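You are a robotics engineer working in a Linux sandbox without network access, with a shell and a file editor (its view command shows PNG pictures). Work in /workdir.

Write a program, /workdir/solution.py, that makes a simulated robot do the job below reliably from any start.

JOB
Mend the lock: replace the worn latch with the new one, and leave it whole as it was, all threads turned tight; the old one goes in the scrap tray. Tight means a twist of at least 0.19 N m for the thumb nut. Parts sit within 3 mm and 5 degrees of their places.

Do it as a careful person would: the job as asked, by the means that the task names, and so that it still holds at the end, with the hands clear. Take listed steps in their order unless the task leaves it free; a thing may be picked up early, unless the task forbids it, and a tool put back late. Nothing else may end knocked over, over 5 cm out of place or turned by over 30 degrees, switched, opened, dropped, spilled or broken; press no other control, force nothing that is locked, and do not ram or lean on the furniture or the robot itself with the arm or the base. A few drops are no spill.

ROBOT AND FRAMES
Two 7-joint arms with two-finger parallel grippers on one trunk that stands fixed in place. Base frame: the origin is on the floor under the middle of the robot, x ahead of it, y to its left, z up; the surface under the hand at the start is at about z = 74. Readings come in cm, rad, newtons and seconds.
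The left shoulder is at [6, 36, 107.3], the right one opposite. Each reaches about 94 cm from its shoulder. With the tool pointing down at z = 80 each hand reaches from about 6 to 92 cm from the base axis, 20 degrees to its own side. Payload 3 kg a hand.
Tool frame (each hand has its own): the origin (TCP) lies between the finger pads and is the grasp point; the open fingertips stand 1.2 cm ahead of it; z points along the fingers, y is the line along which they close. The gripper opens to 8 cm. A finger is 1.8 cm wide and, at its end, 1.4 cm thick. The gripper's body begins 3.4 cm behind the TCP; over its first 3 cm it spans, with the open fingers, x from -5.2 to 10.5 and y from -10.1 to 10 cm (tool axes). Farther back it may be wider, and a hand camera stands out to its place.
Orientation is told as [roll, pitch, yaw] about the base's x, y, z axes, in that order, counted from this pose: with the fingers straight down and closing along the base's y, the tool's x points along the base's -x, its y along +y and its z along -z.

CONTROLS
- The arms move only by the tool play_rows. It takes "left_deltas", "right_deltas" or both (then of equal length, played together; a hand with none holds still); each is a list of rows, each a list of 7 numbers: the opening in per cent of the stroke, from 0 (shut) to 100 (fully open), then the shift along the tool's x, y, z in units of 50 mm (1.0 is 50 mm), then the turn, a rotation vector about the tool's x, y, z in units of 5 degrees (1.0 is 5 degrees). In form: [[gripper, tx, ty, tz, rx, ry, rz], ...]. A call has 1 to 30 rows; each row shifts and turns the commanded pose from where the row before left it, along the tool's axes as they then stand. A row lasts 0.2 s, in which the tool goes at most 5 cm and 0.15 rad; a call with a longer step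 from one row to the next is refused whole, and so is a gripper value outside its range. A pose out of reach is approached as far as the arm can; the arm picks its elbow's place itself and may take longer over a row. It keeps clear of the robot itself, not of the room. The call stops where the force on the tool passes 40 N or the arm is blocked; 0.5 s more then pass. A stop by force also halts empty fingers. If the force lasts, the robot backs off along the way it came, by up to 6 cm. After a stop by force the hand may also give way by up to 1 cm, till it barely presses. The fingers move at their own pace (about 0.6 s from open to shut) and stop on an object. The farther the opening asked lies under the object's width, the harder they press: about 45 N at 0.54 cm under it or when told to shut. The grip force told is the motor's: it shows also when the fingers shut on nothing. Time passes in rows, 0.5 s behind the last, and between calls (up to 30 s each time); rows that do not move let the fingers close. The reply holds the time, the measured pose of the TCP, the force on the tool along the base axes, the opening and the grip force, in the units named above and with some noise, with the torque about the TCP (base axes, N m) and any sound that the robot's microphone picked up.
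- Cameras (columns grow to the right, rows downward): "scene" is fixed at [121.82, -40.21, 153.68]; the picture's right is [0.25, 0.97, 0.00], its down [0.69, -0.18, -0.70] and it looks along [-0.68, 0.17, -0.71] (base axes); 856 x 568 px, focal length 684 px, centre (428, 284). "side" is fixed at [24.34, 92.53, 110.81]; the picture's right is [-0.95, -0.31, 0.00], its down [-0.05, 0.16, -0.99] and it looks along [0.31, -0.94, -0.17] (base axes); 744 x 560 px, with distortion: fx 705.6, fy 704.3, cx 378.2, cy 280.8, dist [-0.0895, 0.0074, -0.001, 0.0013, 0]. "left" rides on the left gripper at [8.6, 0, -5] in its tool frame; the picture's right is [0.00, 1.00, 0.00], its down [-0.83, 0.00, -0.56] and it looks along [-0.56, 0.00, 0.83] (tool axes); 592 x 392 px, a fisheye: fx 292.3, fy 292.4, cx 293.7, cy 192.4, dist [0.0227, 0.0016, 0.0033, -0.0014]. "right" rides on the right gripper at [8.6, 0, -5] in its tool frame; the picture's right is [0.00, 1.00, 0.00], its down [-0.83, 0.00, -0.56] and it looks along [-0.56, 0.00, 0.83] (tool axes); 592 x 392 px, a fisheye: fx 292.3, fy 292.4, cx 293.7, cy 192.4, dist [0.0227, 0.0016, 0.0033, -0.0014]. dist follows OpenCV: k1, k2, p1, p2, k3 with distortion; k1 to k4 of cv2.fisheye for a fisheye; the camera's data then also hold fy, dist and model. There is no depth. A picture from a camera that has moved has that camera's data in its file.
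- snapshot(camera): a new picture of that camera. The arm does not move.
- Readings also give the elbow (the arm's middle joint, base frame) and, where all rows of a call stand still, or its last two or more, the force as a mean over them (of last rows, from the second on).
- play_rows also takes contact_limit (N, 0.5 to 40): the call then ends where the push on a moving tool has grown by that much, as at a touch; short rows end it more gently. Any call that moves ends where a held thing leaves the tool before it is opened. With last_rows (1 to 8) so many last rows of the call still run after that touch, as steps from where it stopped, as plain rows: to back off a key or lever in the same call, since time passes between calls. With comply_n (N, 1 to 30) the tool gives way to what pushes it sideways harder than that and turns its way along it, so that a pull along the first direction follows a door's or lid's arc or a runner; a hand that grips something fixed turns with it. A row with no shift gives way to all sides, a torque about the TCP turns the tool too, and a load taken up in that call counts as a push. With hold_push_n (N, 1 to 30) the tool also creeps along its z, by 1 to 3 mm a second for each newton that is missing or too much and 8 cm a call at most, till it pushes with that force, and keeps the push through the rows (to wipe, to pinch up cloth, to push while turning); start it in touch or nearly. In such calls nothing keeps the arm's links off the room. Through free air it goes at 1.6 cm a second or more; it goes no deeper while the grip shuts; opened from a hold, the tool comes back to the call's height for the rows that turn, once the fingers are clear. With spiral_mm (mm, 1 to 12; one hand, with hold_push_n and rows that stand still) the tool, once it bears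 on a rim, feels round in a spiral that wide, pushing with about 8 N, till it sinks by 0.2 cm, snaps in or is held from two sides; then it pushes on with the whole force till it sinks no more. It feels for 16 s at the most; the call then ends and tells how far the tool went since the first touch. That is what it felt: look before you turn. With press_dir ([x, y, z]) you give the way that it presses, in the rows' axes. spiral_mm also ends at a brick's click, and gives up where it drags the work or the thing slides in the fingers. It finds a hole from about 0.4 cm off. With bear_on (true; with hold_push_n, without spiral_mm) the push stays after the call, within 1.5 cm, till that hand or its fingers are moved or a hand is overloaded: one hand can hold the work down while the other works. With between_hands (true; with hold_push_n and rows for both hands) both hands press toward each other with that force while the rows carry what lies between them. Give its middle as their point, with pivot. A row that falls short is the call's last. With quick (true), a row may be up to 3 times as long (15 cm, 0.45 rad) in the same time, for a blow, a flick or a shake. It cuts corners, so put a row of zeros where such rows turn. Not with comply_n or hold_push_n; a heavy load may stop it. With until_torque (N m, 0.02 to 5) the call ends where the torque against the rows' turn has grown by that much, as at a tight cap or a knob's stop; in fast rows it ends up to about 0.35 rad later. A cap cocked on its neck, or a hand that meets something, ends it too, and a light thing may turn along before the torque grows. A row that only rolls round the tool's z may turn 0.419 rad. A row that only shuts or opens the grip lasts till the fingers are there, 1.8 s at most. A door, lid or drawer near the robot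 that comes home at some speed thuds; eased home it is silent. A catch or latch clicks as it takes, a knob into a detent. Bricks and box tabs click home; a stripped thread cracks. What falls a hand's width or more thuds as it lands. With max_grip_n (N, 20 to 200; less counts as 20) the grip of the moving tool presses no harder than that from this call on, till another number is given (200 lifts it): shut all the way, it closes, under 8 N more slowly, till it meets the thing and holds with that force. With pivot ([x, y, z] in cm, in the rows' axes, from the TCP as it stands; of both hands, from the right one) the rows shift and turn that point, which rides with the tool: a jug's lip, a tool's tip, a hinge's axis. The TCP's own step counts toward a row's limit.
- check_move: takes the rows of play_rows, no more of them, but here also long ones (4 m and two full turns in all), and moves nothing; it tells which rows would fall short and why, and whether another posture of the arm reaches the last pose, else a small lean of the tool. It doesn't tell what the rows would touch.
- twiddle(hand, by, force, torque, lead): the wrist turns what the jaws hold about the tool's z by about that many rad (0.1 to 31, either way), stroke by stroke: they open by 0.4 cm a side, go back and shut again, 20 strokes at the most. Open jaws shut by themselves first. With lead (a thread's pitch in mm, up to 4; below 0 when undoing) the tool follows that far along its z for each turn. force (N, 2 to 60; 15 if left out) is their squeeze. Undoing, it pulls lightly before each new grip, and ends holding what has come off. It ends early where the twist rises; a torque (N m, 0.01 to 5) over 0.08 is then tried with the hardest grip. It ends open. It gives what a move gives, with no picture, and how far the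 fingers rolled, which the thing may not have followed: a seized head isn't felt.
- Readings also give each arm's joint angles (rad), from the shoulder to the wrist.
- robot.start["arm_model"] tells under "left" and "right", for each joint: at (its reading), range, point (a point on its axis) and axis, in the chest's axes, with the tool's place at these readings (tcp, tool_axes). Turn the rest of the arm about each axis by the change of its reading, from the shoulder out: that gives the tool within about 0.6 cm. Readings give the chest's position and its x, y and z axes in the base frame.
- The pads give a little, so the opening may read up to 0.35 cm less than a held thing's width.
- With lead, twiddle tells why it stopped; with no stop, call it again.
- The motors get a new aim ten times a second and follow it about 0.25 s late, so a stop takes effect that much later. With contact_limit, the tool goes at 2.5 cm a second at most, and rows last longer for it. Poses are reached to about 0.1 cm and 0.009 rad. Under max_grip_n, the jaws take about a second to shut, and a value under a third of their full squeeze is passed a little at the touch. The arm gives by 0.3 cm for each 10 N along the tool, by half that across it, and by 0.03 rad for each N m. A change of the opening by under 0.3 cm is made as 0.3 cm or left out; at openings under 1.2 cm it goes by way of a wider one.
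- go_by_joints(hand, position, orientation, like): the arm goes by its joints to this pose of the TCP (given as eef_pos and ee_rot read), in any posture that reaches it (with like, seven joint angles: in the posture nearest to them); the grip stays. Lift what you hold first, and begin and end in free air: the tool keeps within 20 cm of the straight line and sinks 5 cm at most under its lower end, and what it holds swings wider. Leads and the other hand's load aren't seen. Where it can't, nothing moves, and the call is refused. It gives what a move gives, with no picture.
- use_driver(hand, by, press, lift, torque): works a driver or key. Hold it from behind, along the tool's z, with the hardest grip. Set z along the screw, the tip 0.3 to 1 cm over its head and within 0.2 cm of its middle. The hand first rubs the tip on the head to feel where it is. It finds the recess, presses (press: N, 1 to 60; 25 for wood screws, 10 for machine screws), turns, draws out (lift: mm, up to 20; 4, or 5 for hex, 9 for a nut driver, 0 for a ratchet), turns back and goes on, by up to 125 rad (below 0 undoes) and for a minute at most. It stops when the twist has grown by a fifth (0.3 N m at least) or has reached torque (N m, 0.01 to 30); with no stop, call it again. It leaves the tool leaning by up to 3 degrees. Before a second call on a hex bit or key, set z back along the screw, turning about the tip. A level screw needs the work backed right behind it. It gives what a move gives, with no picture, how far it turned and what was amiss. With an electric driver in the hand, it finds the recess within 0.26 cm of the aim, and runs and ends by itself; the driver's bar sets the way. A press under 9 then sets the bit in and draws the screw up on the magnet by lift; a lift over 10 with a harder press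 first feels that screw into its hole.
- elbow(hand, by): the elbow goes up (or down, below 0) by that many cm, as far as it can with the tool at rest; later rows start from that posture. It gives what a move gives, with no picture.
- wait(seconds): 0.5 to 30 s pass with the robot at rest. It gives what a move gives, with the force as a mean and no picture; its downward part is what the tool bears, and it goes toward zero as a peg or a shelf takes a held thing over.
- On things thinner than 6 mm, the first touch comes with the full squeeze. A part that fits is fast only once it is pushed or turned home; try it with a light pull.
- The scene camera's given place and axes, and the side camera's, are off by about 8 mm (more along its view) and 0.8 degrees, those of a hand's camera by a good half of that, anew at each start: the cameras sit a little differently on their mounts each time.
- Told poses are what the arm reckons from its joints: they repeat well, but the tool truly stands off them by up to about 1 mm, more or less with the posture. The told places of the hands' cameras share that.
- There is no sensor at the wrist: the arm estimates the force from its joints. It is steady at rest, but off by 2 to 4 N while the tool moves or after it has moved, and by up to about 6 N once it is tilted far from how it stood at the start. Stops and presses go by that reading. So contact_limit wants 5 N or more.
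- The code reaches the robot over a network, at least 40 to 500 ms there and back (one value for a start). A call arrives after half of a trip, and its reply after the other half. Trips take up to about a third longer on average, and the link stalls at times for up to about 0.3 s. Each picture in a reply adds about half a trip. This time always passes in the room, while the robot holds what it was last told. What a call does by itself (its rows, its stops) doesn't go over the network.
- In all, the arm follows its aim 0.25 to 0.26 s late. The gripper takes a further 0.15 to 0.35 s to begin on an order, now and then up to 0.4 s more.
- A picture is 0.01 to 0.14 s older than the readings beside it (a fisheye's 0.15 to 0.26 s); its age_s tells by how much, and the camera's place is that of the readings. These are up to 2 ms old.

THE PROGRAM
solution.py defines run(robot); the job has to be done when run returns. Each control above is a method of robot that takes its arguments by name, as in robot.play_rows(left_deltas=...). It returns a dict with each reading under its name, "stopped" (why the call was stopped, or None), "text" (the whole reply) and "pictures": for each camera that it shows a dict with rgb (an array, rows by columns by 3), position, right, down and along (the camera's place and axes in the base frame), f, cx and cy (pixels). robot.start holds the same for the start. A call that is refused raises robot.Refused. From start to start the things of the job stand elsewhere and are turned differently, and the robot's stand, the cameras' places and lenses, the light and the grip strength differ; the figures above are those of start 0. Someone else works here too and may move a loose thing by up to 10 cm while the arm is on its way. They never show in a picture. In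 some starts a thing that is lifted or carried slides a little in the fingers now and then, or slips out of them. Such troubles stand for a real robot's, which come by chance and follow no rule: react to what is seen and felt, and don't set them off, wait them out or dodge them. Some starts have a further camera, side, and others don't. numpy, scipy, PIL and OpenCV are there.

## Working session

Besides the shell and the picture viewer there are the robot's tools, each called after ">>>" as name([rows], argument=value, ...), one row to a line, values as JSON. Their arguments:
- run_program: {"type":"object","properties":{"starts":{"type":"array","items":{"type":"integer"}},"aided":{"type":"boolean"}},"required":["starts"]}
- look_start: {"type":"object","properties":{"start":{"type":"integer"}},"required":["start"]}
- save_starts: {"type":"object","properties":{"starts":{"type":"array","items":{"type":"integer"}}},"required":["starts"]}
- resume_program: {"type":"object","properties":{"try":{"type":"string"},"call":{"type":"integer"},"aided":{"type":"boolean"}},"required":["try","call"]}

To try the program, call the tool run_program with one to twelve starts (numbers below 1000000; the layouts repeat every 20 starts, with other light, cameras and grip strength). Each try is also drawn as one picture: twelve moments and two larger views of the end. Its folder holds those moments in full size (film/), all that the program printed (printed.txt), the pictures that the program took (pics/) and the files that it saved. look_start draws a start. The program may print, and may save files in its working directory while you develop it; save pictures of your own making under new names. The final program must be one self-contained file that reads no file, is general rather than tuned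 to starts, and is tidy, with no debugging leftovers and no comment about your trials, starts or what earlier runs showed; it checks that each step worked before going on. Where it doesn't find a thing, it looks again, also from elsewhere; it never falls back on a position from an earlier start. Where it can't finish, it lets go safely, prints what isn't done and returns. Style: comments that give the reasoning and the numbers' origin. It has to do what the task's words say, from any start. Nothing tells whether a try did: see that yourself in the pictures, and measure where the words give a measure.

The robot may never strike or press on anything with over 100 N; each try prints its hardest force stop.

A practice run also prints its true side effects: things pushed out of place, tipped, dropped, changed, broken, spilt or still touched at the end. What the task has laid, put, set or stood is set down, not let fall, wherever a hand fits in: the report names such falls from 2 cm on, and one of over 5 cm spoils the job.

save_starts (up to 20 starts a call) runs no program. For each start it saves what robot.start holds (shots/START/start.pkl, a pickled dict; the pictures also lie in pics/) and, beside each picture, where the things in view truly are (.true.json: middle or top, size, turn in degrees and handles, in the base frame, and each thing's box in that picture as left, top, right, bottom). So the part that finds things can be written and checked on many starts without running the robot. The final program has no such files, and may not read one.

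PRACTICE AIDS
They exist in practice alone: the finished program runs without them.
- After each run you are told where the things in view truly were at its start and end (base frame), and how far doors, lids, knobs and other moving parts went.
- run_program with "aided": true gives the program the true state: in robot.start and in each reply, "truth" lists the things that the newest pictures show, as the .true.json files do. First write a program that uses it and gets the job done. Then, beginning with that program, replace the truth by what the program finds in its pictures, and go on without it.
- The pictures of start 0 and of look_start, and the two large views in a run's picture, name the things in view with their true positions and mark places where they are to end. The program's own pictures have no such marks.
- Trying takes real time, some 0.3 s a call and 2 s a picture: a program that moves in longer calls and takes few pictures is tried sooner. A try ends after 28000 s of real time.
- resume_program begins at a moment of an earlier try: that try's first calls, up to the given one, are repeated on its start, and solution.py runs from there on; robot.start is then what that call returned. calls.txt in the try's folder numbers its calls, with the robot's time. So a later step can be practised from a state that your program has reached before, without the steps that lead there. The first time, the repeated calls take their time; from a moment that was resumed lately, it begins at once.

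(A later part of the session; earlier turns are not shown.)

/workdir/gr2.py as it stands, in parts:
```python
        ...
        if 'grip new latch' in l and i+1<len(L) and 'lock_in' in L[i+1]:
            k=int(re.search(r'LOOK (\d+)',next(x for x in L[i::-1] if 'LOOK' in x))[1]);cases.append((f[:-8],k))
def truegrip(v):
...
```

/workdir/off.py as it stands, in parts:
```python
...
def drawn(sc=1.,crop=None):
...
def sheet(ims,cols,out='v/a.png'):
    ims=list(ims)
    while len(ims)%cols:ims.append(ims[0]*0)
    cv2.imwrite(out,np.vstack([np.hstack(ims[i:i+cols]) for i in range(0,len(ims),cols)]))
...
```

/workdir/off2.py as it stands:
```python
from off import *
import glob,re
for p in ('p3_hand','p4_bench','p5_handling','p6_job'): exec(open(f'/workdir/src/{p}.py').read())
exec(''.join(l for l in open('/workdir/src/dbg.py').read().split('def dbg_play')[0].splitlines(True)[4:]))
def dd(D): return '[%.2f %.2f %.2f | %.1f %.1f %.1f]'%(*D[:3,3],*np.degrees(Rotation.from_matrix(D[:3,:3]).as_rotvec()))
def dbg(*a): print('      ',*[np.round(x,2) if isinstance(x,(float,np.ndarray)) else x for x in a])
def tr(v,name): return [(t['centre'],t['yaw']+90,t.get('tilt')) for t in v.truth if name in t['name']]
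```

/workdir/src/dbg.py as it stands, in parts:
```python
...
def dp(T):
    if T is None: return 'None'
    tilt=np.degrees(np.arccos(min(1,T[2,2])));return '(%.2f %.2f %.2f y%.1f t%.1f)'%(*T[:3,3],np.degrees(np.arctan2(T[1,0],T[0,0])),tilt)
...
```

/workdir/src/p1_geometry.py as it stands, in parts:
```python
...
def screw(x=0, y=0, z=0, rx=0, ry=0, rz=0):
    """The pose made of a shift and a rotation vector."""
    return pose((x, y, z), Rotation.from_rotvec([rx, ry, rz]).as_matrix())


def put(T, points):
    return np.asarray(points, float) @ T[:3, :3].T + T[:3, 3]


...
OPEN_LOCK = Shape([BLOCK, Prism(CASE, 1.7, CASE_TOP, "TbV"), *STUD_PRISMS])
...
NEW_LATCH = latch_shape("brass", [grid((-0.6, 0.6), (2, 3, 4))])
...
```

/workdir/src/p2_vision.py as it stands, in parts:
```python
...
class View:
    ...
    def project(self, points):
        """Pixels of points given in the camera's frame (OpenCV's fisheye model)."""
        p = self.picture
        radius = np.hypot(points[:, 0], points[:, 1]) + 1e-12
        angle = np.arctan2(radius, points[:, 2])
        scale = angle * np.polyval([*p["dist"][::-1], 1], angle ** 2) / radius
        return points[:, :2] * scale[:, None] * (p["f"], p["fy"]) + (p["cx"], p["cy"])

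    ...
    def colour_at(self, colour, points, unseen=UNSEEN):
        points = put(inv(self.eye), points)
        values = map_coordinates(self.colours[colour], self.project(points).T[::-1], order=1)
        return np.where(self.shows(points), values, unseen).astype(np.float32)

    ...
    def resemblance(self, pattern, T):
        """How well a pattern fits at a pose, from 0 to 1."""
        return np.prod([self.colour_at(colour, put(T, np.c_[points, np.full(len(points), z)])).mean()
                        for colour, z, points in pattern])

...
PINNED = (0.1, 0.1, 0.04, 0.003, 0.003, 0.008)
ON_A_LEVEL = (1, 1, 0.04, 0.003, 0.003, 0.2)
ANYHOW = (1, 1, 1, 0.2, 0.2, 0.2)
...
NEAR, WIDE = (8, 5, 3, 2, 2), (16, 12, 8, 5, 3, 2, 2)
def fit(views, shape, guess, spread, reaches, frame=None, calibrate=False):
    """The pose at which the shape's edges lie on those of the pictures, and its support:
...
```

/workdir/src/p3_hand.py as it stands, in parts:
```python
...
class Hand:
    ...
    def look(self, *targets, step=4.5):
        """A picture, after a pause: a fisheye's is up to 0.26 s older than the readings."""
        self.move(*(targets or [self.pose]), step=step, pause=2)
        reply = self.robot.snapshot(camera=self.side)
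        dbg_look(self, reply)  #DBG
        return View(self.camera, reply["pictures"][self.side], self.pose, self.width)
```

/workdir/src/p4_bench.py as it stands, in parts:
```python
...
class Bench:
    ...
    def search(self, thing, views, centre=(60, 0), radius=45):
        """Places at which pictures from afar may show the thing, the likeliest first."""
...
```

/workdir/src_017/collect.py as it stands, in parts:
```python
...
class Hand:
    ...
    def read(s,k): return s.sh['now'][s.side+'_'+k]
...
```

```bash
cd /workdir && sed -n '/STEP put the worn/,/STEP fit/p' runs/022_start50/log.txt | grep -E "plan|TROUBLE|recognise|contact_limit|expected worn|searched| w (0\.[0-9]*|1\.[0-5][0-9]*) [1-9]" | cut -c1-200 | head -40; echo; sed -n '/STEP fit/,/STEP put/p' runs/022_start47/log.txt | grep -B12 -m1 "TROUBLE" | cut -c1-200
```

```text
 432.0    searched scrap tray (72.84 19.35 73.93 y156.8 t0.7) 0.735
 440.5    expected worn latch (61.20 -2.89 76.21 y0.0 t0.0) 0.704
 440.5    searched worn latch (61.20 -2.89 76.21 y0.0 t0.0) 0.704
 440.5 plan worn latch (61.20 -2.89 76.21 y0.0 t0.0) cost 6.033 left [0.00 -1.60 1.45 | 0.0 0.0 -90.0] stop None
 491.0    recognise worn latch (61.23 -3.03 76.22 y-0.4 t0.0) 0.699
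 498.9   #254 l 13 {'contact_limit': 6} [61.31, -4.66, 78.64] [0.0, 0.002, -1.574] F [-1.7, 1.6, 0.7] tz 0.07 w 1.74 0.0 el 120.01 j 0.649 -0.545 STOP stopped in row 11 (left hand): the force on the t
 500.4   #255 l 5 {'contact_limit': 6} [61.29, -4.67, 78.64] [0.0, 0.002, -1.574] F [-1.4, 0.6, 0.9] tz 0.18 w 1.74 0.0 el 120.01 j 0.649 -0.546 STOP stopped in row 3 (left hand): the force on the too
 500.4 TROUBLE the fingers got no hold of the worn latch
 522.1    expected worn latch (61.25 -2.87 76.33 y-0.3 t3.1) 0.747
 522.1    searched worn latch (61.24 -2.87 76.33 y-0.2 t2.6) 0.763
 522.1 plan worn latch (61.24 -2.87 76.33 y-0.2 t2.6) cost 6.916 left [0.00 -3.00 1.45 | 0.0 0.0 -90.0] stop None
 539.5    recognise worn latch (61.30 -2.97 76.33 y0.1 t2.6) 0.717
 547.8   #274 l 13 {'contact_limit': 6} [61.27, -5.89, 78.68] [0.04, -0.01, -1.576] F [-0.7, 0.4, 0.8] tz 0.02 w 1.72 0.0 el 120.0 j 0.635 -0.511 STOP stopped in row 11 (left hand): the force on the t
 549.2   #275 l 5 {'contact_limit': 6} [61.25, -5.89, 78.68] [0.042, -0.01, -1.576] F [-0.6, 0.1, 1.9] tz 0.17 w 1.72 0.1 el 120.0 j 0.634 -0.51 STOP stopped in row 3 (left hand): the force on the too
 549.2 TROUBLE the fingers got no hold of the worn latch
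 562.4    searched scrap tray (72.69 19.27 74.06 y157.6 t1.3) 0.731
 571.0    expected worn latch (61.30 -2.88 76.27 y-0.4 t3.9) 0.796
 571.0 plan worn latch (61.24 -2.87 76.21 y-0.1 t0.0) cost 8.221 left [0.00 -1.60 1.45 | 0.0 0.0 -90.0] stop None
 576.1    recognise worn latch (61.24 -3.02 76.21 y-0.5 t0.0) 0.743
 584.1   #294 l 13 {'contact_limit': 6} [61.33, -4.62, 78.65] [0.0, 0.002, -1.573] F [-0.5, -0.8, 0.6] tz 0.04 w 1.74 0.0 el 120.09 j 0.644 -0.546 STOP stopped in row 10 (left hand): the force on the 
 585.5   #295 l 5 {'contact_limit': 6} [61.31, -4.62, 78.65] [0.0, 0.002, -1.573] F [-0.8, 0.3, 0.9] tz 0.1 w 1.74 0.0 el 120.09 j 0.644 -0.546 STOP stopped in row 3 (left hand): the force on the tool
 585.5 TROUBLE the fingers got no hold of the worn latch
 598.8    searched scrap tray (72.67 19.29 74.09 y157.2 t0.7) 0.735
 607.1    expected worn latch (61.27 -2.86 76.25 y-0.3 t2.2) 0.799
 607.1 plan worn latch (61.24 -2.86 76.21 y-0.1 t0.0) cost 8.9 left [0.00 -3.00 1.45 | 0.0 0.0 -90.0] stop None
 612.2    recognise worn latch (61.21 -2.95 76.21 y0.1 t0.0) 0.779
 620.6   #314 l 13 {'contact_limit': 6} [61.17, -6.0, 78.65] [-0.004, 0.001, -1.571] F [-0.6, 0.1, 0.3] tz 0.13 w 1.72 0.1 el 119.6 j 0.639 -0.545 STOP stopped in row 11 (left hand): the force on the 
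 621.9   #315 l 5 {'contact_limit': 6} [61.18, -5.99, 78.65] [-0.002, 0.0, -1.571] F [-1.1, 0.5, 0.0] tz 0.09 w 1.72 0.0 el 119.6 j 0.637 -0.543 STOP stopped in row 3 (left hand): the force on the too
 621.9 TROUBLE the fingers got no hold of the worn latch
 635.1    searched scrap tray (72.67 19.30 74.07 y157.1 t1.0) 0.722
 643.5    expected worn latch (61.33 -2.86 76.15 y-0.3 t2.8) 0.786
 643.5 plan worn latch (61.25 -2.81 76.20 y-0.2 t0.0) cost 8.979 left [0.00 0.20 1.45 | 0.0 0.0 -90.0] stop None
 648.7    recognise worn latch (61.22 -2.87 76.20 y-0.4 t0.0) 0.841
 656.1   #334 l 13 {'contact_limit': 6} [61.18, -2.71, 79.26] [0.002, -0.007, -1.58] F [-0.6, 0.0, 1.8] tz 0.1 w 1.69 0.0 el 121.61 j 0.627 -0.579 STOP stopped in row 7 (left hand): the force on the t
 657.5   #335 l 9 {'contact_limit': 6} [61.19, -2.7, 79.26] [0.003, 0.002, -1.58] F [-2.4, -1.0, 0.4] tz 0.06 w 1.72 0.0 el 121.6 j 0.623 -0.578 STOP stopped in row 3 (left hand): the force on the too
 657.5 TROUBLE the fingers got no hold of the worn latch
 670.9    searched scrap tray (72.68 19.27 74.12 y157.4 t0.6) 0.744
 679.2    expected worn latch (61.28 -2.88 76.24 y-0.3 t2.0) 0.806
 679.2 plan worn latch (61.25 -2.87 76.20 y-0.1 t0.0) cost 9.068 left [0.00 -4.40 1.45 | 0.0 0.0 -90.0] stop None
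 684.6    recognise worn latch (61.22 -2.81 76.21 y-0.0 t0.0) 0.825

 532.3    expected new latch (66.27 -12.85 76.21 y0.3 t0.0) 0.719
 532.3    searched new latch (66.18 -12.92 76.45 y0.2 t1.0) 0.808
 532.3    flat (66.27 -12.85 76.21 y0.3 t0.0) 0.719
 532.3 plan new latch (66.18 -12.92 76.45 y0.2 t1.0) cost 6.014 right [0.00 -1.60 1.45 | 0.0 0.0 90.0] stop None
 546.5   #294 r 1  [65.89, -13.25, 88.1] [-0.007, -0.002, 1.07] F [0.1, 0.3, -2.4] tz 0.04 w 7.97 0.1 el 129.19 j 0.63 -0.401  
 548.7   #295 r 8  [66.23, -14.45, 84.88] [-0.002, 0.017, 1.569] F [1.8, -1.1, -0.6] tz 0.13 w 7.97 0.0 el 127.2 j 0.663 -0.85  
 548.7   #296 LOOK 49 new l[66.2, -12.8, 77.0] y1.0 t0 lock [67.0, -40.6, 76.2] y0.0 t0 thumb[54.5, -12.9, 74.9] y68.0 t0 thumb[50.0, -22.0, 74.9] y-30.0 t0 worn [67.8, 9.3, 75.2] y-16.0 t0 scrap[67.1
 548.7    recognise new latch (66.23 -12.96 76.44 y0.4 t1.0) 0.674
 550.4   #297 r 1  [66.22, -14.46, 84.89] [-0.002, 0.017, 1.569] F [1.8, -1.0, -0.7] tz 0.12 w 1.66 0.0 el 127.2 j 0.663 -0.85  
 551.6   #298 r 3  [66.23, -14.51, 80.41] [-0.007, 0.009, 1.58] F [1.9, -1.2, 0.6] tz 0.23 w 1.66 0.0 el 124.89 j 0.607 -0.831  
 554.6   #299 r 13 {'contact_limit': 6} [66.24, -14.6, 78.63] [-0.007, 0.017, 1.578] F [2.0, 0.2, 1.3] tz 0.01 w 1.66 0.0 el 124.0 j 0.578 -0.817 STOP stopped in row 12 (right hand): the force on the 
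 555.8   #300 r 4 {'contact_limit': 6} [66.24, -14.59, 78.63] [-0.007, 0.017, 1.578] F [1.5, 1.1, 1.2] tz 0.07 w 1.66 0.4 el 124.0 j 0.578 -0.817 STOP stopped in row 3 (right hand): the force on the t
 555.8 TROUBLE the fingers got no hold of the new latch
```

```bash
cd /workdir && sed -n '/STEP put the worn/,/STEP fit/p' runs/022_start46/log.txt | grep -E -B2 "plan|TROUBLE the fing" | grep -v LOOK | cut -c1-190 | head -30; echo; grep -E "recognise new|plan new" runs/022_start52/log.txt | tail -22 | head -12 | cut -c1-150; echo; sed -n '/710.8/,$p' runs/022_start43/log.txt | grep -E -B1 "plan|TROUBLE" | cut -c1-190 | head -36
```

```text
 407.7    expected worn latch (66.25 -7.83 76.14 y-0.3 t1.3) 0.793
 407.7    flat (66.24 -7.81 76.20 y0.1 t0.0) 0.79
 407.7 plan worn latch (66.24 -7.81 76.20 y0.1 t0.0) cost 6.021 left [0.00 -1.60 1.45 | 0.0 0.0 -90.0] stop None
--
 499.7    expected worn latch (70.75 1.71 74.79 y116.0 t89.1) 0.821
 499.7    flat (71.44 2.23 74.40 y36.4 t0.0) 0.311
 499.7 plan worn latch (70.75 1.71 74.79 y116.0 t89.1) cost 4.937 left [-0.90 -1.60 0.55 | 69.3 -69.3 -69.3] stop None
--
 511.2   #279 l 13 {'contact_limit': 6} [72.35, 0.7, 77.15] [0.019, 0.073, -0.907] F [0.4, 0.8, 1.1] tz 0.12 w 1.71 0.0 el 113.7 j 0.363 -0.218 STOP stopped in row 7 (left hand): the force o
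 512.6   #280 l 8 {'contact_limit': 6} [72.34, 0.71, 77.15] [0.017, 0.073, -0.908] F [0.1, 0.8, 0.5] tz 0.23 w 1.71 0.0 el 113.82 j 0.363 -0.22 STOP stopped in row 4 (left hand): the force o
 512.6 TROUBLE the fingers got no hold of the worn latch
--
 533.3    expected worn latch (70.73 1.72 74.82 y116.9 t89.1) 0.818
 533.3    flat (71.38 2.23 74.40 y37.1 t0.0) 0.325
 533.3 plan worn latch (70.73 1.72 74.82 y116.9 t89.1) cost 6.983 left [-0.90 -1.60 0.55 | 69.3 -69.3 -69.3] stop None
--
 543.3   #297 l 13 {'contact_limit': 6} [72.24, 0.66, 77.18] [0.019, 0.08, -0.899] F [0.6, -0.4, 0.6] tz 0.07 w 1.71 0.1 el 113.8 j 0.342 -0.218 STOP stopped in row 8 (left hand): the force 
 544.5   #298 l 8 {'contact_limit': 6} [72.22, 0.65, 77.18] [0.015, 0.081, -0.901] F [1.1, 0.4, 0.4] tz -0.01 w 1.71 0.0 el 113.8 j 0.342 -0.222 STOP stopped in row 3 (left hand): the force 
 544.5 TROUBLE the fingers got no hold of the worn latch
--
 564.6    expected worn latch (70.73 1.72 74.79 y112.3 t88.8) 0.848
 564.6    flat (71.43 2.23 74.40 y36.4 t0.0) 0.315
 564.6 plan worn latch (70.73 1.72 74.79 y112.3 t88.8) cost 6.961 right [-0.90 -3.00 0.55 | -69.3 -69.3 69.3] stop None
--
 586.2   #317 r 13 {'contact_limit': 6} [73.09, -0.34, 77.04] [-0.021, -0.073, 2.25] F [-1.5, 0.1, 0.8] tz 0.07 w 1.67 0.1 el 112.71 j 0.593 -1.55 STOP stopped in row 8 (right hand): the for
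 587.4   #318 r 8 {'contact_limit': 6} [73.11, -0.35, 77.04] [-0.021, -0.073, 2.25] F [-1.1, 1.2, 0.2] tz 0.11 w 1.67 0.0 el 112.71 j 0.592 -1.55 STOP stopped in row 3 (right hand): the forc
 587.4 TROUBLE the fingers got no hold of the worn latch
--
 609.2    expected worn latch (70.84 1.83 74.75 y121.9 t89.5) 0.892
 609.2    flat (71.53 2.29 74.40 y36.0 t0.0) 0.407

 751.0 plan new latch (60.88 -12.66 77.00 y-4.9 t10.3) cost 7.361 right [0.00 -1.60 1.45 | 0.0 0.0 90.0] stop None
 755.5    recognise new latch (60.87 -12.64 77.00 y-4.9 t10.3) 0.361
 765.9 plan new latch (60.86 -12.66 77.03 y-5.1 t10.4) cost 8.332 right [0.00 -3.00 1.45 | 0.0 0.0 90.0] stop (44.00 2.00 74.00 y0.0 t0.0)
 771.1    recognise new latch (60.88 -12.64 77.02 y-5.2 t10.4) 0.238
 781.4 plan new latch (60.89 -12.64 76.97 y-4.8 t9.9) cost 9.37 right [0.00 -1.60 1.45 | 0.0 0.0 90.0] stop None
 786.0    recognise new latch (60.87 -12.63 76.97 y-5.2 t9.9) 0.354
 796.3 plan new latch (60.88 -12.67 77.01 y-5.1 t10.4) cost 10.281 right [0.00 -4.40 1.45 | 0.0 0.0 90.0] stop (44.00 2.00 74.00 y0.0 t0.0)
 801.7    recognise new latch None 0
 812.1 plan new latch (60.86 -12.70 77.09 y-5.1 t10.6) cost 10.289 right [0.00 -3.00 1.45 | 0.0 0.0 90.0] stop (44.00 2.00 74.00 y0.0 t0.0)
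 817.5    recognise new latch (60.86 -12.66 77.08 y-5.0 t10.6) 0.149
 828.0 plan new latch (60.86 -12.66 77.03 y-5.0 t10.2) cost 10.589 right [0.00 0.20 1.45 | 0.0 0.0 90.0] stop (44.00 2.00 74.00 y0.0 t0.0)
 833.1    recognise new latch (60.88 -12.64 77.03 y-5.0 t10.2) 0.72

 710.8   #373 r 1  [66.23, -4.41, 80.77] [0.0, -0.002, 1.576] F [1.4, 0.1, 1.7] tz 0.04 w 0.0 32.2 el 118.8 j 0.895 -0.595  
 710.8 TROUBLE the new latch slipped out of the fingers
--
 722.7    flat (67.05 -3.01 76.20 y8.4 t0.0) 0.413
 722.7 plan new latch (67.57 -2.97 77.48 y5.8 t44.7) cost 6.852 right [0.00 -1.60 1.45 | 0.0 0.0 90.0] stop None
--
 745.5   #389 r 11 {'contact_limit': 6} [65.29, -5.07, 79.91] [-0.776, -0.058, 1.73] F [1.2, -1.6, 3.0] tz 0.09 w 1.65 0.0 el 123.7 j 0.627 0.559 STOP stopped in row 2 (right hand): the forc
 745.5 TROUBLE the fingers got no hold of the new latch
--
 757.9    flat (67.05 -3.05 76.20 y9.0 t0.0) 0.399
 757.9 plan new latch (67.55 -2.96 77.50 y5.8 t44.0) cost 8.72 right [0.00 -1.60 1.45 | 0.0 0.0 90.0] stop None
--
 770.4   #405 r 11 {'contact_limit': 6} [65.42, -5.12, 79.94] [-0.765, -0.061, 1.736] F [0.1, -1.0, 1.5] tz 0.0 w 1.68 0.1 el 122.51 j 0.731 0.463 STOP stopped in row 2 (right hand): the for
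 770.4 TROUBLE the fingers got no hold of the new latch
--
 783.1    flat (67.03 -3.04 76.20 y9.2 t0.0) 0.383
 783.1 plan new latch (67.53 -2.95 77.53 y5.9 t43.7) cost 10.648 right [0.00 -1.60 1.45 | 0.0 0.0 90.0] stop None
--
 796.2   #421 r 11 {'contact_limit': 6} [65.37, -5.24, 79.86] [-0.759, -0.063, 1.733] F [0.4, -1.2, 1.5] tz 0.05 w 1.65 0.2 el 121.1 j 0.824 0.394 STOP stopped in row 3 (right hand): the for
 796.2 TROUBLE the fingers got no hold of the new latch
--
 809.0    flat (67.03 -3.03 76.20 y9.0 t0.0) 0.406
 809.0 plan new latch (67.54 -2.93 77.51 y5.7 t43.9) cost 10.878 right [0.00 0.20 1.45 | 0.0 0.0 90.0] stop (47.00 -22.00 74.00 y0.0 t0.0)
--
 817.7   #433 r 3  [65.24, -3.38, 81.39] [-0.771, -0.073, 1.731] F [9.5, 0.3, 23.6] tz -0.06 w 1.45 0.1 el 120.1 j 0.934 0.332  stops so far: 2, the hardest at 40 N
 817.7 TROUBLE the right hand did not get where it was sent (None)
--
 821.4   #435 r 3  [65.29, -3.52, 81.81] [-0.777, -0.061, 1.722] F [10.1, 0.5, 3.5] tz -0.1 w 2.09 0.0 el 120.61 j 0.932 0.335  stops so far: 2, the hardest at 40 N
 821.4 TROUBLE in let_go the right hand did not get where it was sent (None)
--
 833.8    flat (67.07 -2.99 76.20 y8.6 t0.0) 0.389
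 833.8 plan new latch (67.57 -2.94 77.49 y5.6 t44.0) cost 11.836 right [0.00 -3.00 1.45 | 0.0 0.0 90.0] stop (47.00 -22.00 74.00 y0.0 t0.0)
--
 845.2   #449 r 12 {'contact_limit': 6} [65.42, -6.5, 79.93] [-0.766, -0.066, 1.735] F [1.8, 0.6, 4.1] tz -0.02 w 1.74 0.0 el 117.1 j 1.019 0.244 STOP stopped in row 3 (right hand): the forc
 845.2 TROUBLE the fingers got no hold of the new latch
--
```

```bash
cd /workdir && cat > t1.py <<'E'
from off2 import *
def ortho(v,L,z,sc=45):
    xs=np.arange(-5.6,5.6,1/sc);ys=np.arange(8.8,-8,-1/sc);x,y=np.meshgrid(xs,ys)
    p=put(inv(v.eye),put(L,np.c_[x.ravel(),y.ravel(),np.full(x.size,z)]));uv=v.project(p).reshape(*x.shape,2).astype(np.float32)
    im=cv2.remap((np.sqrt(v.picture['rgb'][:,:,::-1]/255)*255).astype(np.uint8),uv[...,0],uv[...,1],cv2.INTER_CUBIC)
    for a in range(-5,6):
        for b in range(-7,9): cv2.drawMarker(im,(int((a+5.6)*sc),int((8.8-b)*sc)),(0,0,255) if a*b==0 else (0,255,0),0,5)
    cv2.putText(im,'z=%g'%z,(5,20),0,.6,(255,0,0),2);return im
ims=[]
V=[look('runs/019_start34',k) for k in (52,53)]+[look('runs/019_start24',47)]
Ls=[screw(69.12,-10.96,73.96)]*2+[screw(59,-11,74)]
for v,L,z in ((V[0],Ls[0],3.4),(V[1],Ls[1],3.4),(V[0],Ls[0],4.0),(V[1],Ls[1],4.0)):
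    L,s=fit([v],OPEN_LOCK,L,PINNED,NEAR);ims.append(ortho(v,L,z))
sheet(ims,4)
E
python3 t1.py
```

```text
(no output)
```

View /workdir/v/a.png

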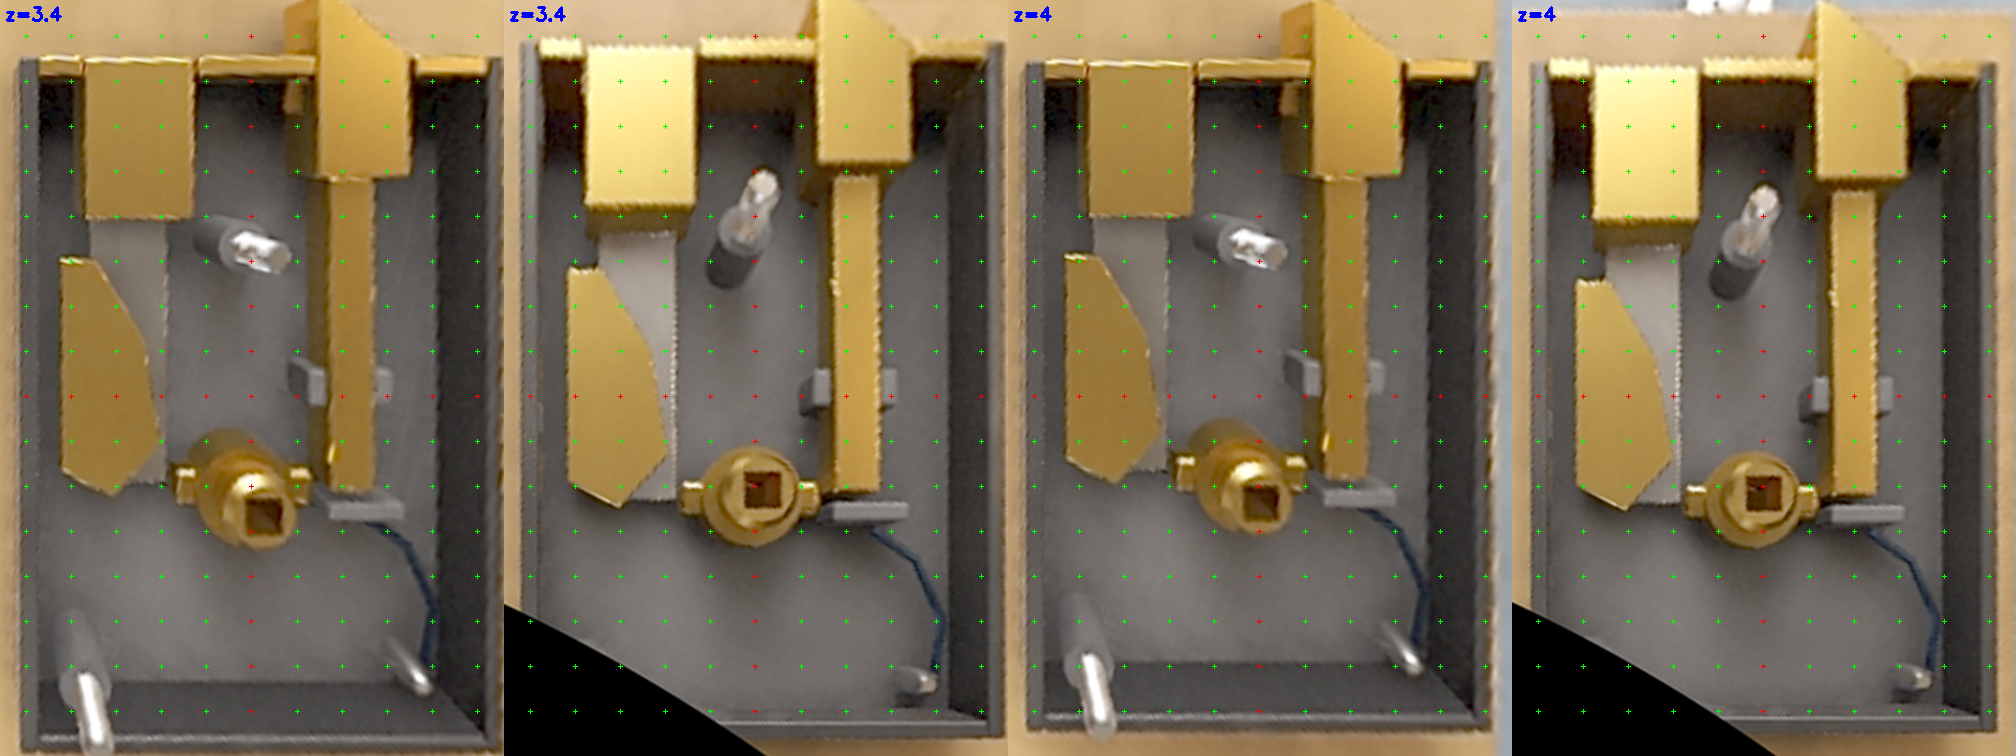

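```bash
cd /workdir && grep -B1 "recognise new" runs/022_start52/log.txt | grep -o "LOOK [0-9]*" | tr '\n' ' '; cat > t1.py <<'E'
from off2 import *
ims=[]
L=open('runs/022_start52/log.txt').read().split('\n');ks=[int(re.search(r'LOOK (\d+)',L[i-1])[1]) for i,l in enumerate(L) if 'recognise new' in l][2:8]
G=screw(60.88,-12.66,77.0)@screw(rz=np.radians(-4.9))
V=[look('runs/022_start52',k) for k in (68,69)];T0,s=fit(V,NEW_LATCH,G@screw(rx=.17),ANYHOW,NEAR);T1,s1=fit(V,NEW_LATCH,G@screw(ry=.17),ANYHOW,NEAR);T2,s2=fit(V,NEW_LATCH,G@screw(ry=-.17),ANYHOW,NEAR)
T0=max((s,T0),(s1,T1),(s2,T2),key=lambda p:p[0])[1];print(dp(T0),s,s1,s2)
for k in ks:
    v=look('runs/022_start52',k);T,s=fit([v],NEW_LATCH,T0,ON_A_LEVEL,WIDE);ims+=drawn(1);print(k,dp(T),round(s,2),v.resemblance(NEW_LATCH.pattern[:1],T),v.colour_at('brass',put(T,np.c_[NEW_LATCH.pattern[0][2],[.7]*12])).round(1))
sheet(ims,3)
E
python3 t1.py
```

```text
LOOK 62 LOOK 67 LOOK 70 LOOK 73 LOOK 76 LOOK 79 LOOK 82 LOOK 85 LOOK 88 LOOK 91 LOOK 94 LOOK 97 LOOK 100 LOOK 103 (60.87 -12.66 77.02 y-5.0 t10.2) 0.7682539682539683 0.8507936507936508 0.8380952380952381
70 (60.89 -12.64 77.01 y-5.1 t10.2) 0.95 0.382092 [1.  1.  0.6 0.  0.  0.  1.  0.  0.  1.  0.  0. ]
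73 (60.86 -12.65 77.02 y-4.9 t10.2) 0.98 0.3835529 [1.  1.  0.6 0.  0.  0.  1.  0.  0.  1.  0.  0. ]
76 (60.89 -12.64 77.01 y-5.1 t10.2) 0.97 0.32347482 [1.  0.3 0.1 0.1 0.1 0.  1.  0.1 0.  1.  0.1 0.1]
79 (60.88 -12.65 77.02 y-5.1 t10.2) 0.95 0.3840662 [1.  1.  0.6 0.  0.  0.  1.  0.  0.  1.  0.  0. ]
82 (60.88 -12.64 77.02 y-5.1 t10.2) 0.98 0.16791053 [0. 0. 0. 0. 0. 0. 1. 0. 0. 1. 0. 0.]
85 (60.86 -12.63 77.01 y-5.0 t10.2) 0.99 0.27820262 [1.  0.3 0.  0.  0.  0.  1.  0.  0.  1.  0.  0. ]
```

View /workdir/v/a.png

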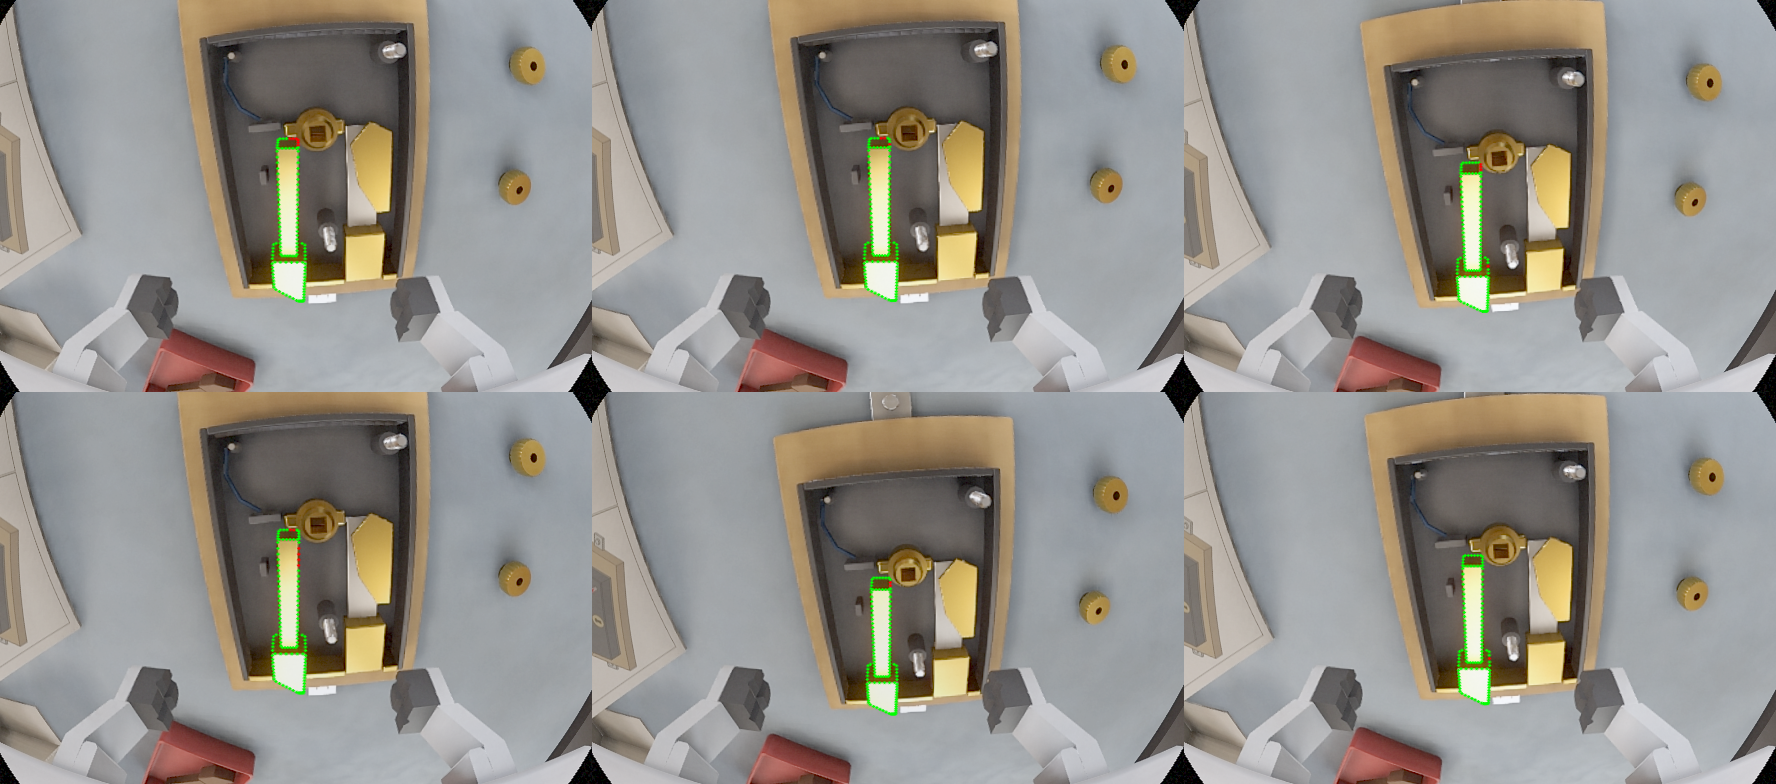

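```bash
cd /workdir && ls && wc -l src/*.py && cat build.py && cat src/p0_doc.py src/p1_geometry.py
```

```text
base.py
build.py
cam.py
dims.py
e1.py
e2.py
e3.py
e4.py
ed.py
eng.py
ev.py
geo1.py
geo2.py
geo3.py
gr.py
gr2.py
lg.sh
mont.py
off.py
off2.py
pics
runs
sh.py
shots
solution.py
src
src_017
start0
t1.py
t10.py
t11.py
t2.py
t3.py
t4.py
t5.py
t6.py
t7.py
t8.py
t9.py
tab.py
v
x_slip.py
x_slip2.py
x_topple.py
x_torque.py
   68 src/collect.py
   26 src/dbg.py
    2 src/p0_doc.py
  264 src/p1_geometry.py
  209 src/p2_vision.py
  193 src/p3_hand.py
  188 src/p4_bench.py
  348 src/p5_handling.py
  381 src/p6_job.py
 1679 total
import sys,re
final=len(sys.argv)>1 and sys.argv[1]=='final'
P=['p0_doc','p1_geometry','p2_vision','p3_hand','p4_bench','p5_handling','p6_job']
s=''.join(open(f'/workdir/src/{p}.py').read() for p in P)
if final: s=''.join(l for l in s.splitlines(True) if not l.rstrip().endswith('#DBG'))
else: s+='\n'+open('/workdir/src/dbg.py').read()+(open(sys.argv[1]).read() if len(sys.argv)>1 else '')
compile(s,'solution.py','exec');open('/workdir/solution.py','w').write(s);print(len(s.splitlines()),'lines')
"""Mends a rim lock."""

import itertools

import cv2
import numpy as np
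from numpy.linalg import inv, norm
from scipy.ndimage import distance_transform_edt, gaussian_filter1d, map_coordinates, maximum_filter1d
from scipy.spatial.transform import Rotation

# ---------------------------------------------------------------------------
# Poses: 4x4 matrices, in cm and rad
# ---------------------------------------------------------------------------

TABLE = 74.0                        # height of the table top, as told
DOWN = np.diag([-1.0, 1.0, -1.0])   # the tool's axes at roll = pitch = yaw = 0


def pose(position=(0, 0, 0), axes=np.eye(3)):
    T = np.eye(4)
    T[:3, :3], T[:3, 3] = axes, position
    return T


def screw(x=0, y=0, z=0, rx=0, ry=0, rz=0):
    """The pose made of a shift and a rotation vector."""
    return pose((x, y, z), Rotation.from_rotvec([rx, ry, rz]).as_matrix())


def put(T, points):
    return np.asarray(points, float) @ T[:3, :3].T + T[:3, 3]


def raised(T, height):
    return screw(z=height) @ T


def backed(tool, distance):
    return tool @ screw(z=-distance)


def about(point, T):
    """The motion T, made about a point instead of the origin."""
    return pose(point) @ T @ inv(pose(point))


def tilt(T):
    return np.arccos(np.clip(T[2, 2], -1, 1))


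def heading(T):
    """The yaw of a thing's y axis, which stays level when a latch rolls over."""
    return np.arctan2(-T[0, 1], T[1, 1])


def wrap(angle):
    return (angle + np.pi) % (2 * np.pi) - np.pi


def gap(A, B):
    """Distance and angle between two poses."""
    D = inv(A) @ B
    return norm(D[:3, 3]), Rotation.from_matrix(D[:3, :3]).magnitude()


def tool_pose(position, yaw, lean=(0, 0)):
    """Fingers down, turned by yaw, then tipped by a level rotation vector."""
    turn = Rotation.from_rotvec([*lean, 0]) * Rotation.from_rotvec([0, 0, yaw])
    return pose(position, turn.as_matrix() @ DOWN)


def attitude(T):
    """Yaw and lean of a tool pose: the inverse of tool_pose."""
    turn = Rotation.from_matrix(T[:3, :3] @ DOWN)
    yaw = wrap(2 * np.arctan2(*turn.as_quat()[2:]))
    return yaw, (turn * Rotation.from_rotvec([0, 0, -yaw])).as_rotvec()[:2]


def ramp(x, zero, one):
    return np.clip((x - zero) / (one - zero), 0, 1)


# ---------------------------------------------------------------------------
# Shapes
# ---------------------------------------------------------------------------

def rect(x0, x1, y0, y1):
    return np.array([[x0, y0], [x1, y0], [x1, y1], [x0, y1]], float)


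def box(half_x, half_y):
    return rect(-half_x, half_x, -half_y, half_y)


def oval(centre, a, b=None, corners=24):
    t = np.arange(corners) * 2 * np.pi / corners
    return np.c_[a * np.cos(t), (b or a) * np.sin(t)] + centre


def grid(xs, ys):
    return np.array(list(itertools.product(xs, ys)), float)


def along(outline, spacing, least=1):
    """Evenly spread points on a closed outline, and the side that each lies on."""
    points, sides = [], []
    for i, (a, b) in enumerate(zip(outline, np.roll(outline, -1, 0))):
        count = max(least, int(norm(b - a) / spacing))
        points += [a + (b - a) * (k + 0.5) / count for k in range(count)]
        sides += [i] * count
    return np.array(points), np.array(sides)


class Prism:
    """A convex, counter-clockwise outline drawn up from z0 to z1.

    `edges` names those that show in pictures: t the top rim, b the bottom rim, and, only
    where they bound the silhouette, T the top rim and V the uprights. With z0 = z1 it
    is a mark on a surface and hides nothing.
    """

    def __init__(self, outline, z0, z1, edges="tbV"):
        self.outline, self.z0, self.z1 = np.asarray(outline, float), z0, z1
        a, up = self.outline, np.array([0.0, 0.0, 1.0])
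        run = np.roll(a, -1, 0) - a
        run = np.c_[run / norm(run, axis=1)[:, None], np.zeros(len(a))]
        out = np.cross(run, up)
        self.normals = np.vstack([out, up, -up])
        self.offsets = np.r_[(out[:, :2] * a).sum(1), z1, -z0]
        self.corners = np.array([[*xy, z] for xy in a for z in (z0, z1)])
        # One row a sample: place, direction, the normals of the two faces that meet
        # there, and whether it counts only as silhouette.
        rows = []
        for p, i in zip(*along(a, 0.3, least=6 if len(a) < 8 else 1)):   # short ends count too
            if "t" in edges.lower():
                rows.append([*p, z1, *run[i], *up, *(out[i] if z1 > z0 else up), "T" in edges])
            if "b" in edges:
                rows.append([*p, z0, *run[i], *-up, *out[i], False])
        if "V" in edges:
            for i, z in itertools.product(range(len(a)), np.arange(z0 + 0.15, z1 - 0.05, 0.3)):
                rows.append([*a[i], z, *up, *out[i], *out[i - 1], True])
        self.samples = np.array(rows, float).reshape(-1, 13)

    def hides(self, eye, points):
        """Which sight lines from the eye to the points pass through the body."""
        if self.z1 == self.z0:
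            return np.zeros(len(points), bool)
        rays = points - eye
        slope = rays @ self.normals.T
        with np.errstate(divide="ignore", invalid="ignore"):
            cut = (self.offsets - self.normals @ eye) / slope
        enter = np.where(slope < 0, cut, 0).max(1)
        leave = np.where(slope > 0, cut, 1).min(1)
        return (leave - enter) * norm(rays, axis=1) > 0.03


class Shape:
    """A rigid thing: its prisms, and a pattern by which a picture is searched for it.

    The pattern lists (colour, height, points): places that should have that colour. Its
    first entry lies inside the thing, and so holds however the thing is turned.
    `tumbles` are turns from which a fit finds any way in which it can come to lie.
    """

    def __init__(self, prisms, pattern=(), tumbles=()):
        self.prisms, self.pattern = prisms, pattern
        self.samples = np.vstack([p.samples for p in prisms])
        self.corners = np.vstack([p.corners for p in prisms])
        self.centre = (self.corners.min(0) + self.corners.max(0)) / 2
        self.tumbles = [about(self.centre, turn) for turn in (screw(), *tumbles)]

    def underside(self, T):
        return put(T, self.corners)[:, 2].min()

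    def resting(self, T, level):
        return raised(T, level - self.underside(T))

    def edges_seen_from(self, eye):
        S = self.samples
        first, second = (((eye - S[:, :3]) * S[:, k:k + 3]).sum(1) > 0 for k in (6, 9))
        S = S[np.where(S[:, 12] > 0, first != second, first | second)]
        for prism in self.prisms:
            S = S[~prism.hides(eye, S[:, :3])]
        return S[:, :3], S[:, 3:6]


# The sizes below are the parts' own, measured in close pictures. The lock's frame lies
# on the table under the middle of its case, with y toward the latch's head.
CASE = box(5.17, 7.47)
CASE_TOP, COVER_TOP = 4.0, 4.3
STUDS = ((-0.4, 3.37), (-3.8, -6.02))
STUD_TOP = 5.5
BOSS, KEYHOLE = (-0.09, -2.24), (-3.3, 0.37)
LATCH_SEAT = screw(2.2, 3.2, 2.2)
NUT_HEIGHT, NUT_RIM, PITCH = 1.8, 1.24, 0.1   # NUT_RIM: the height of its rim's middle


def cover_fittings(z):
    """The keyhole plate and the knob's boss on a cover whose top lies at z."""
    return [Prism(oval(KEYHOLE, 1.52, 1.03), z, z, "t"),
            Prism(oval(BOSS, 1.81), z, z + 0.1, "t"),
            Prism(oval(BOSS, 1.3), z, z + 1.7, ""),
            Prism(oval(BOSS, 1.48), z + 1.35, z + 1.55, "T"),
            Prism(oval(BOSS, 0.86), z + 1.7, z + 1.7, "t")]


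def nut_prisms(centre, z):
    """A thumb nut that stands at z: hub, knurled rim, top face, and both ends of its hole."""
    top = z + NUT_HEIGHT
    return [Prism(oval(centre, 0.83), z, z + 0.72, "bV"),
            Prism(oval(centre, 1.26), z + 0.72, top - 0.05, "TbV"),
            Prism(oval(centre, 1.22), top - 0.05, top, "t"),
            Prism(oval(centre, 0.31, corners=10), top, top, "t"),
            Prism(oval(centre, 0.29, corners=10), z, z, "b")]


def latch_shape(colour, on_head):
    """A latch lies along y, its bevelled head toward +y; head and stem share a flat underside."""
    around = [grid((-1.6, 1.6), (-5, -3, -1)), grid((-2.4, 2.4), (2, 4))]
    return Shape(
        [Prism([[-0.98, 1.53], [0.98, 1.53], [0.98, 4.11], [-0.6, 5.5], [-0.98, 5.5]], 0, 1.62),
         Prism(rect(-0.49, 0.49, -5.5, 1.53), 0, 1.11)],
        [(colour, 0.7, np.vstack([grid([0], np.arange(-5, 1)), *on_head])),
         ("not " + colour, 0.7, np.vstack(around)),
         ("not " + colour, 0.7, grid((-0.5, 0.5), (-6.7, 6.7)))],
        [screw(rz=flip) @ screw(rx=pitch) @ screw(ry=roll * np.pi / 2)
         for flip in (0, np.pi) for pitch in (0, 0.25, -0.25) for roll in range(4)][1:])


BLOCK = Prism(box(7.0, 10.5), 0, 1.7, "TbV")
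PLAIN_COVER = np.array([[3, -5], [3.5, 0], [3.5, 5], [1.5, -6], [0, 6.5], [-3.8, 5.5], [-3.8, -2.7]])
STUD_PRISMS = [Prism(oval(stud, 0.3, corners=8), CASE_TOP, STUD_TOP, "") for stud in STUDS]
CLOSED_LOCK = Shape([BLOCK, Prism(CASE, 1.7, COVER_TOP, "TbV"), *cover_fittings(COVER_TOP), *STUD_PRISMS])
WHOLE_LOCK = Shape(
    [*CLOSED_LOCK.prisms, *nut_prisms(STUDS[0], COVER_TOP), *nut_prisms(STUDS[1], COVER_TOP)],
    [("yellow", 1.7, along(box(6.3, 9.5), 4)[0]),
     ("pale", COVER_TOP, PLAIN_COVER),
     ("yellow", 5.0, np.array([*STUDS, BOSS, KEYHOLE])),
     ("table", 0, along(box(9.5, 14), 6)[0])])
OPEN_LOCK = Shape([BLOCK, Prism(CASE, 1.7, CASE_TOP, "TbV"), *STUD_PRISMS])
COVER = Shape(
    [Prism(CASE, 0, 0.3, "Tb"), *cover_fittings(0.3),
     *(Prism(oval(stud, 0.35, corners=10), 0.3, 0.3, "t") for stud in STUDS)],
    [("pale", 0.3, np.vstack([PLAIN_COVER, along(box(4.6, 6.9), 4)[0]])),
     ("yellow", 0.3, grid((-1, 0, 1), (-0.7, 0.7)) + KEYHOLE),
     ("yellow", 1.0, oval(BOSS, 1.25, corners=6))],
    [screw(rx=x, ry=y) for x, y in oval((0, 0), 0.22, corners=6)])
NUT = Shape(
    nut_prisms((0, 0), 0),
    [("brass", 1.0, oval((0, 0), 0.8, corners=8)),
     ("not brass", 1.0, oval((0, 0), 2.3, corners=12))],
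    [screw(rx=np.pi), *(screw(rx=x, ry=y) for x, y in oval((0, 0), 1.35, corners=10))])
NEW_LATCH = latch_shape("brass", [grid((-0.6, 0.6), (2, 3, 4))])
WORN_LATCH = latch_shape("rust", [grid([0], (3.8, 4.4))])   # crud hides most of its head
REST_TOP = 1.15
REST = Shape(
    [Prism(rect(-5.95, 5.95, 4.8, 6), 0, REST_TOP), Prism(rect(-5.95, 5.95, -6, -4.8), 0, REST_TOP),
     Prism(box(0.35, 4.8), 0, 0.7, "Tb")],
    [("yellow", 0.7, grid((-5.3, -3, 0, 3, 5.3), (-5.4, 5.4))),
     ("yellow", 0.4, grid([0], (-3, 0, 3))),
     ("table", 0, np.vstack([grid((-4, 4), (-2.5, 0, 2.5, -8, 8)), grid((-7.5, 7.5), (-5.4, 5.4))]))])
TRAY_INSIDE, TRAY_FLOOR, TRAY_TOP = (4.5, 7.0), 0.4, 3.0
TRAY = Shape(
    [Prism(box(4.75, 7.36), 0, 0.4, "b"), Prism(box(4.87, 7.36), 2.7, TRAY_TOP, "T")],
    [("red", 2.5, np.vstack([along(box(4.2, 6.7), 2.5)[0], grid((-2, 2), (-3, 3))])),
     ("not red", 2.5, along(box(6.3, 8.8), 2.5)[0])])
```

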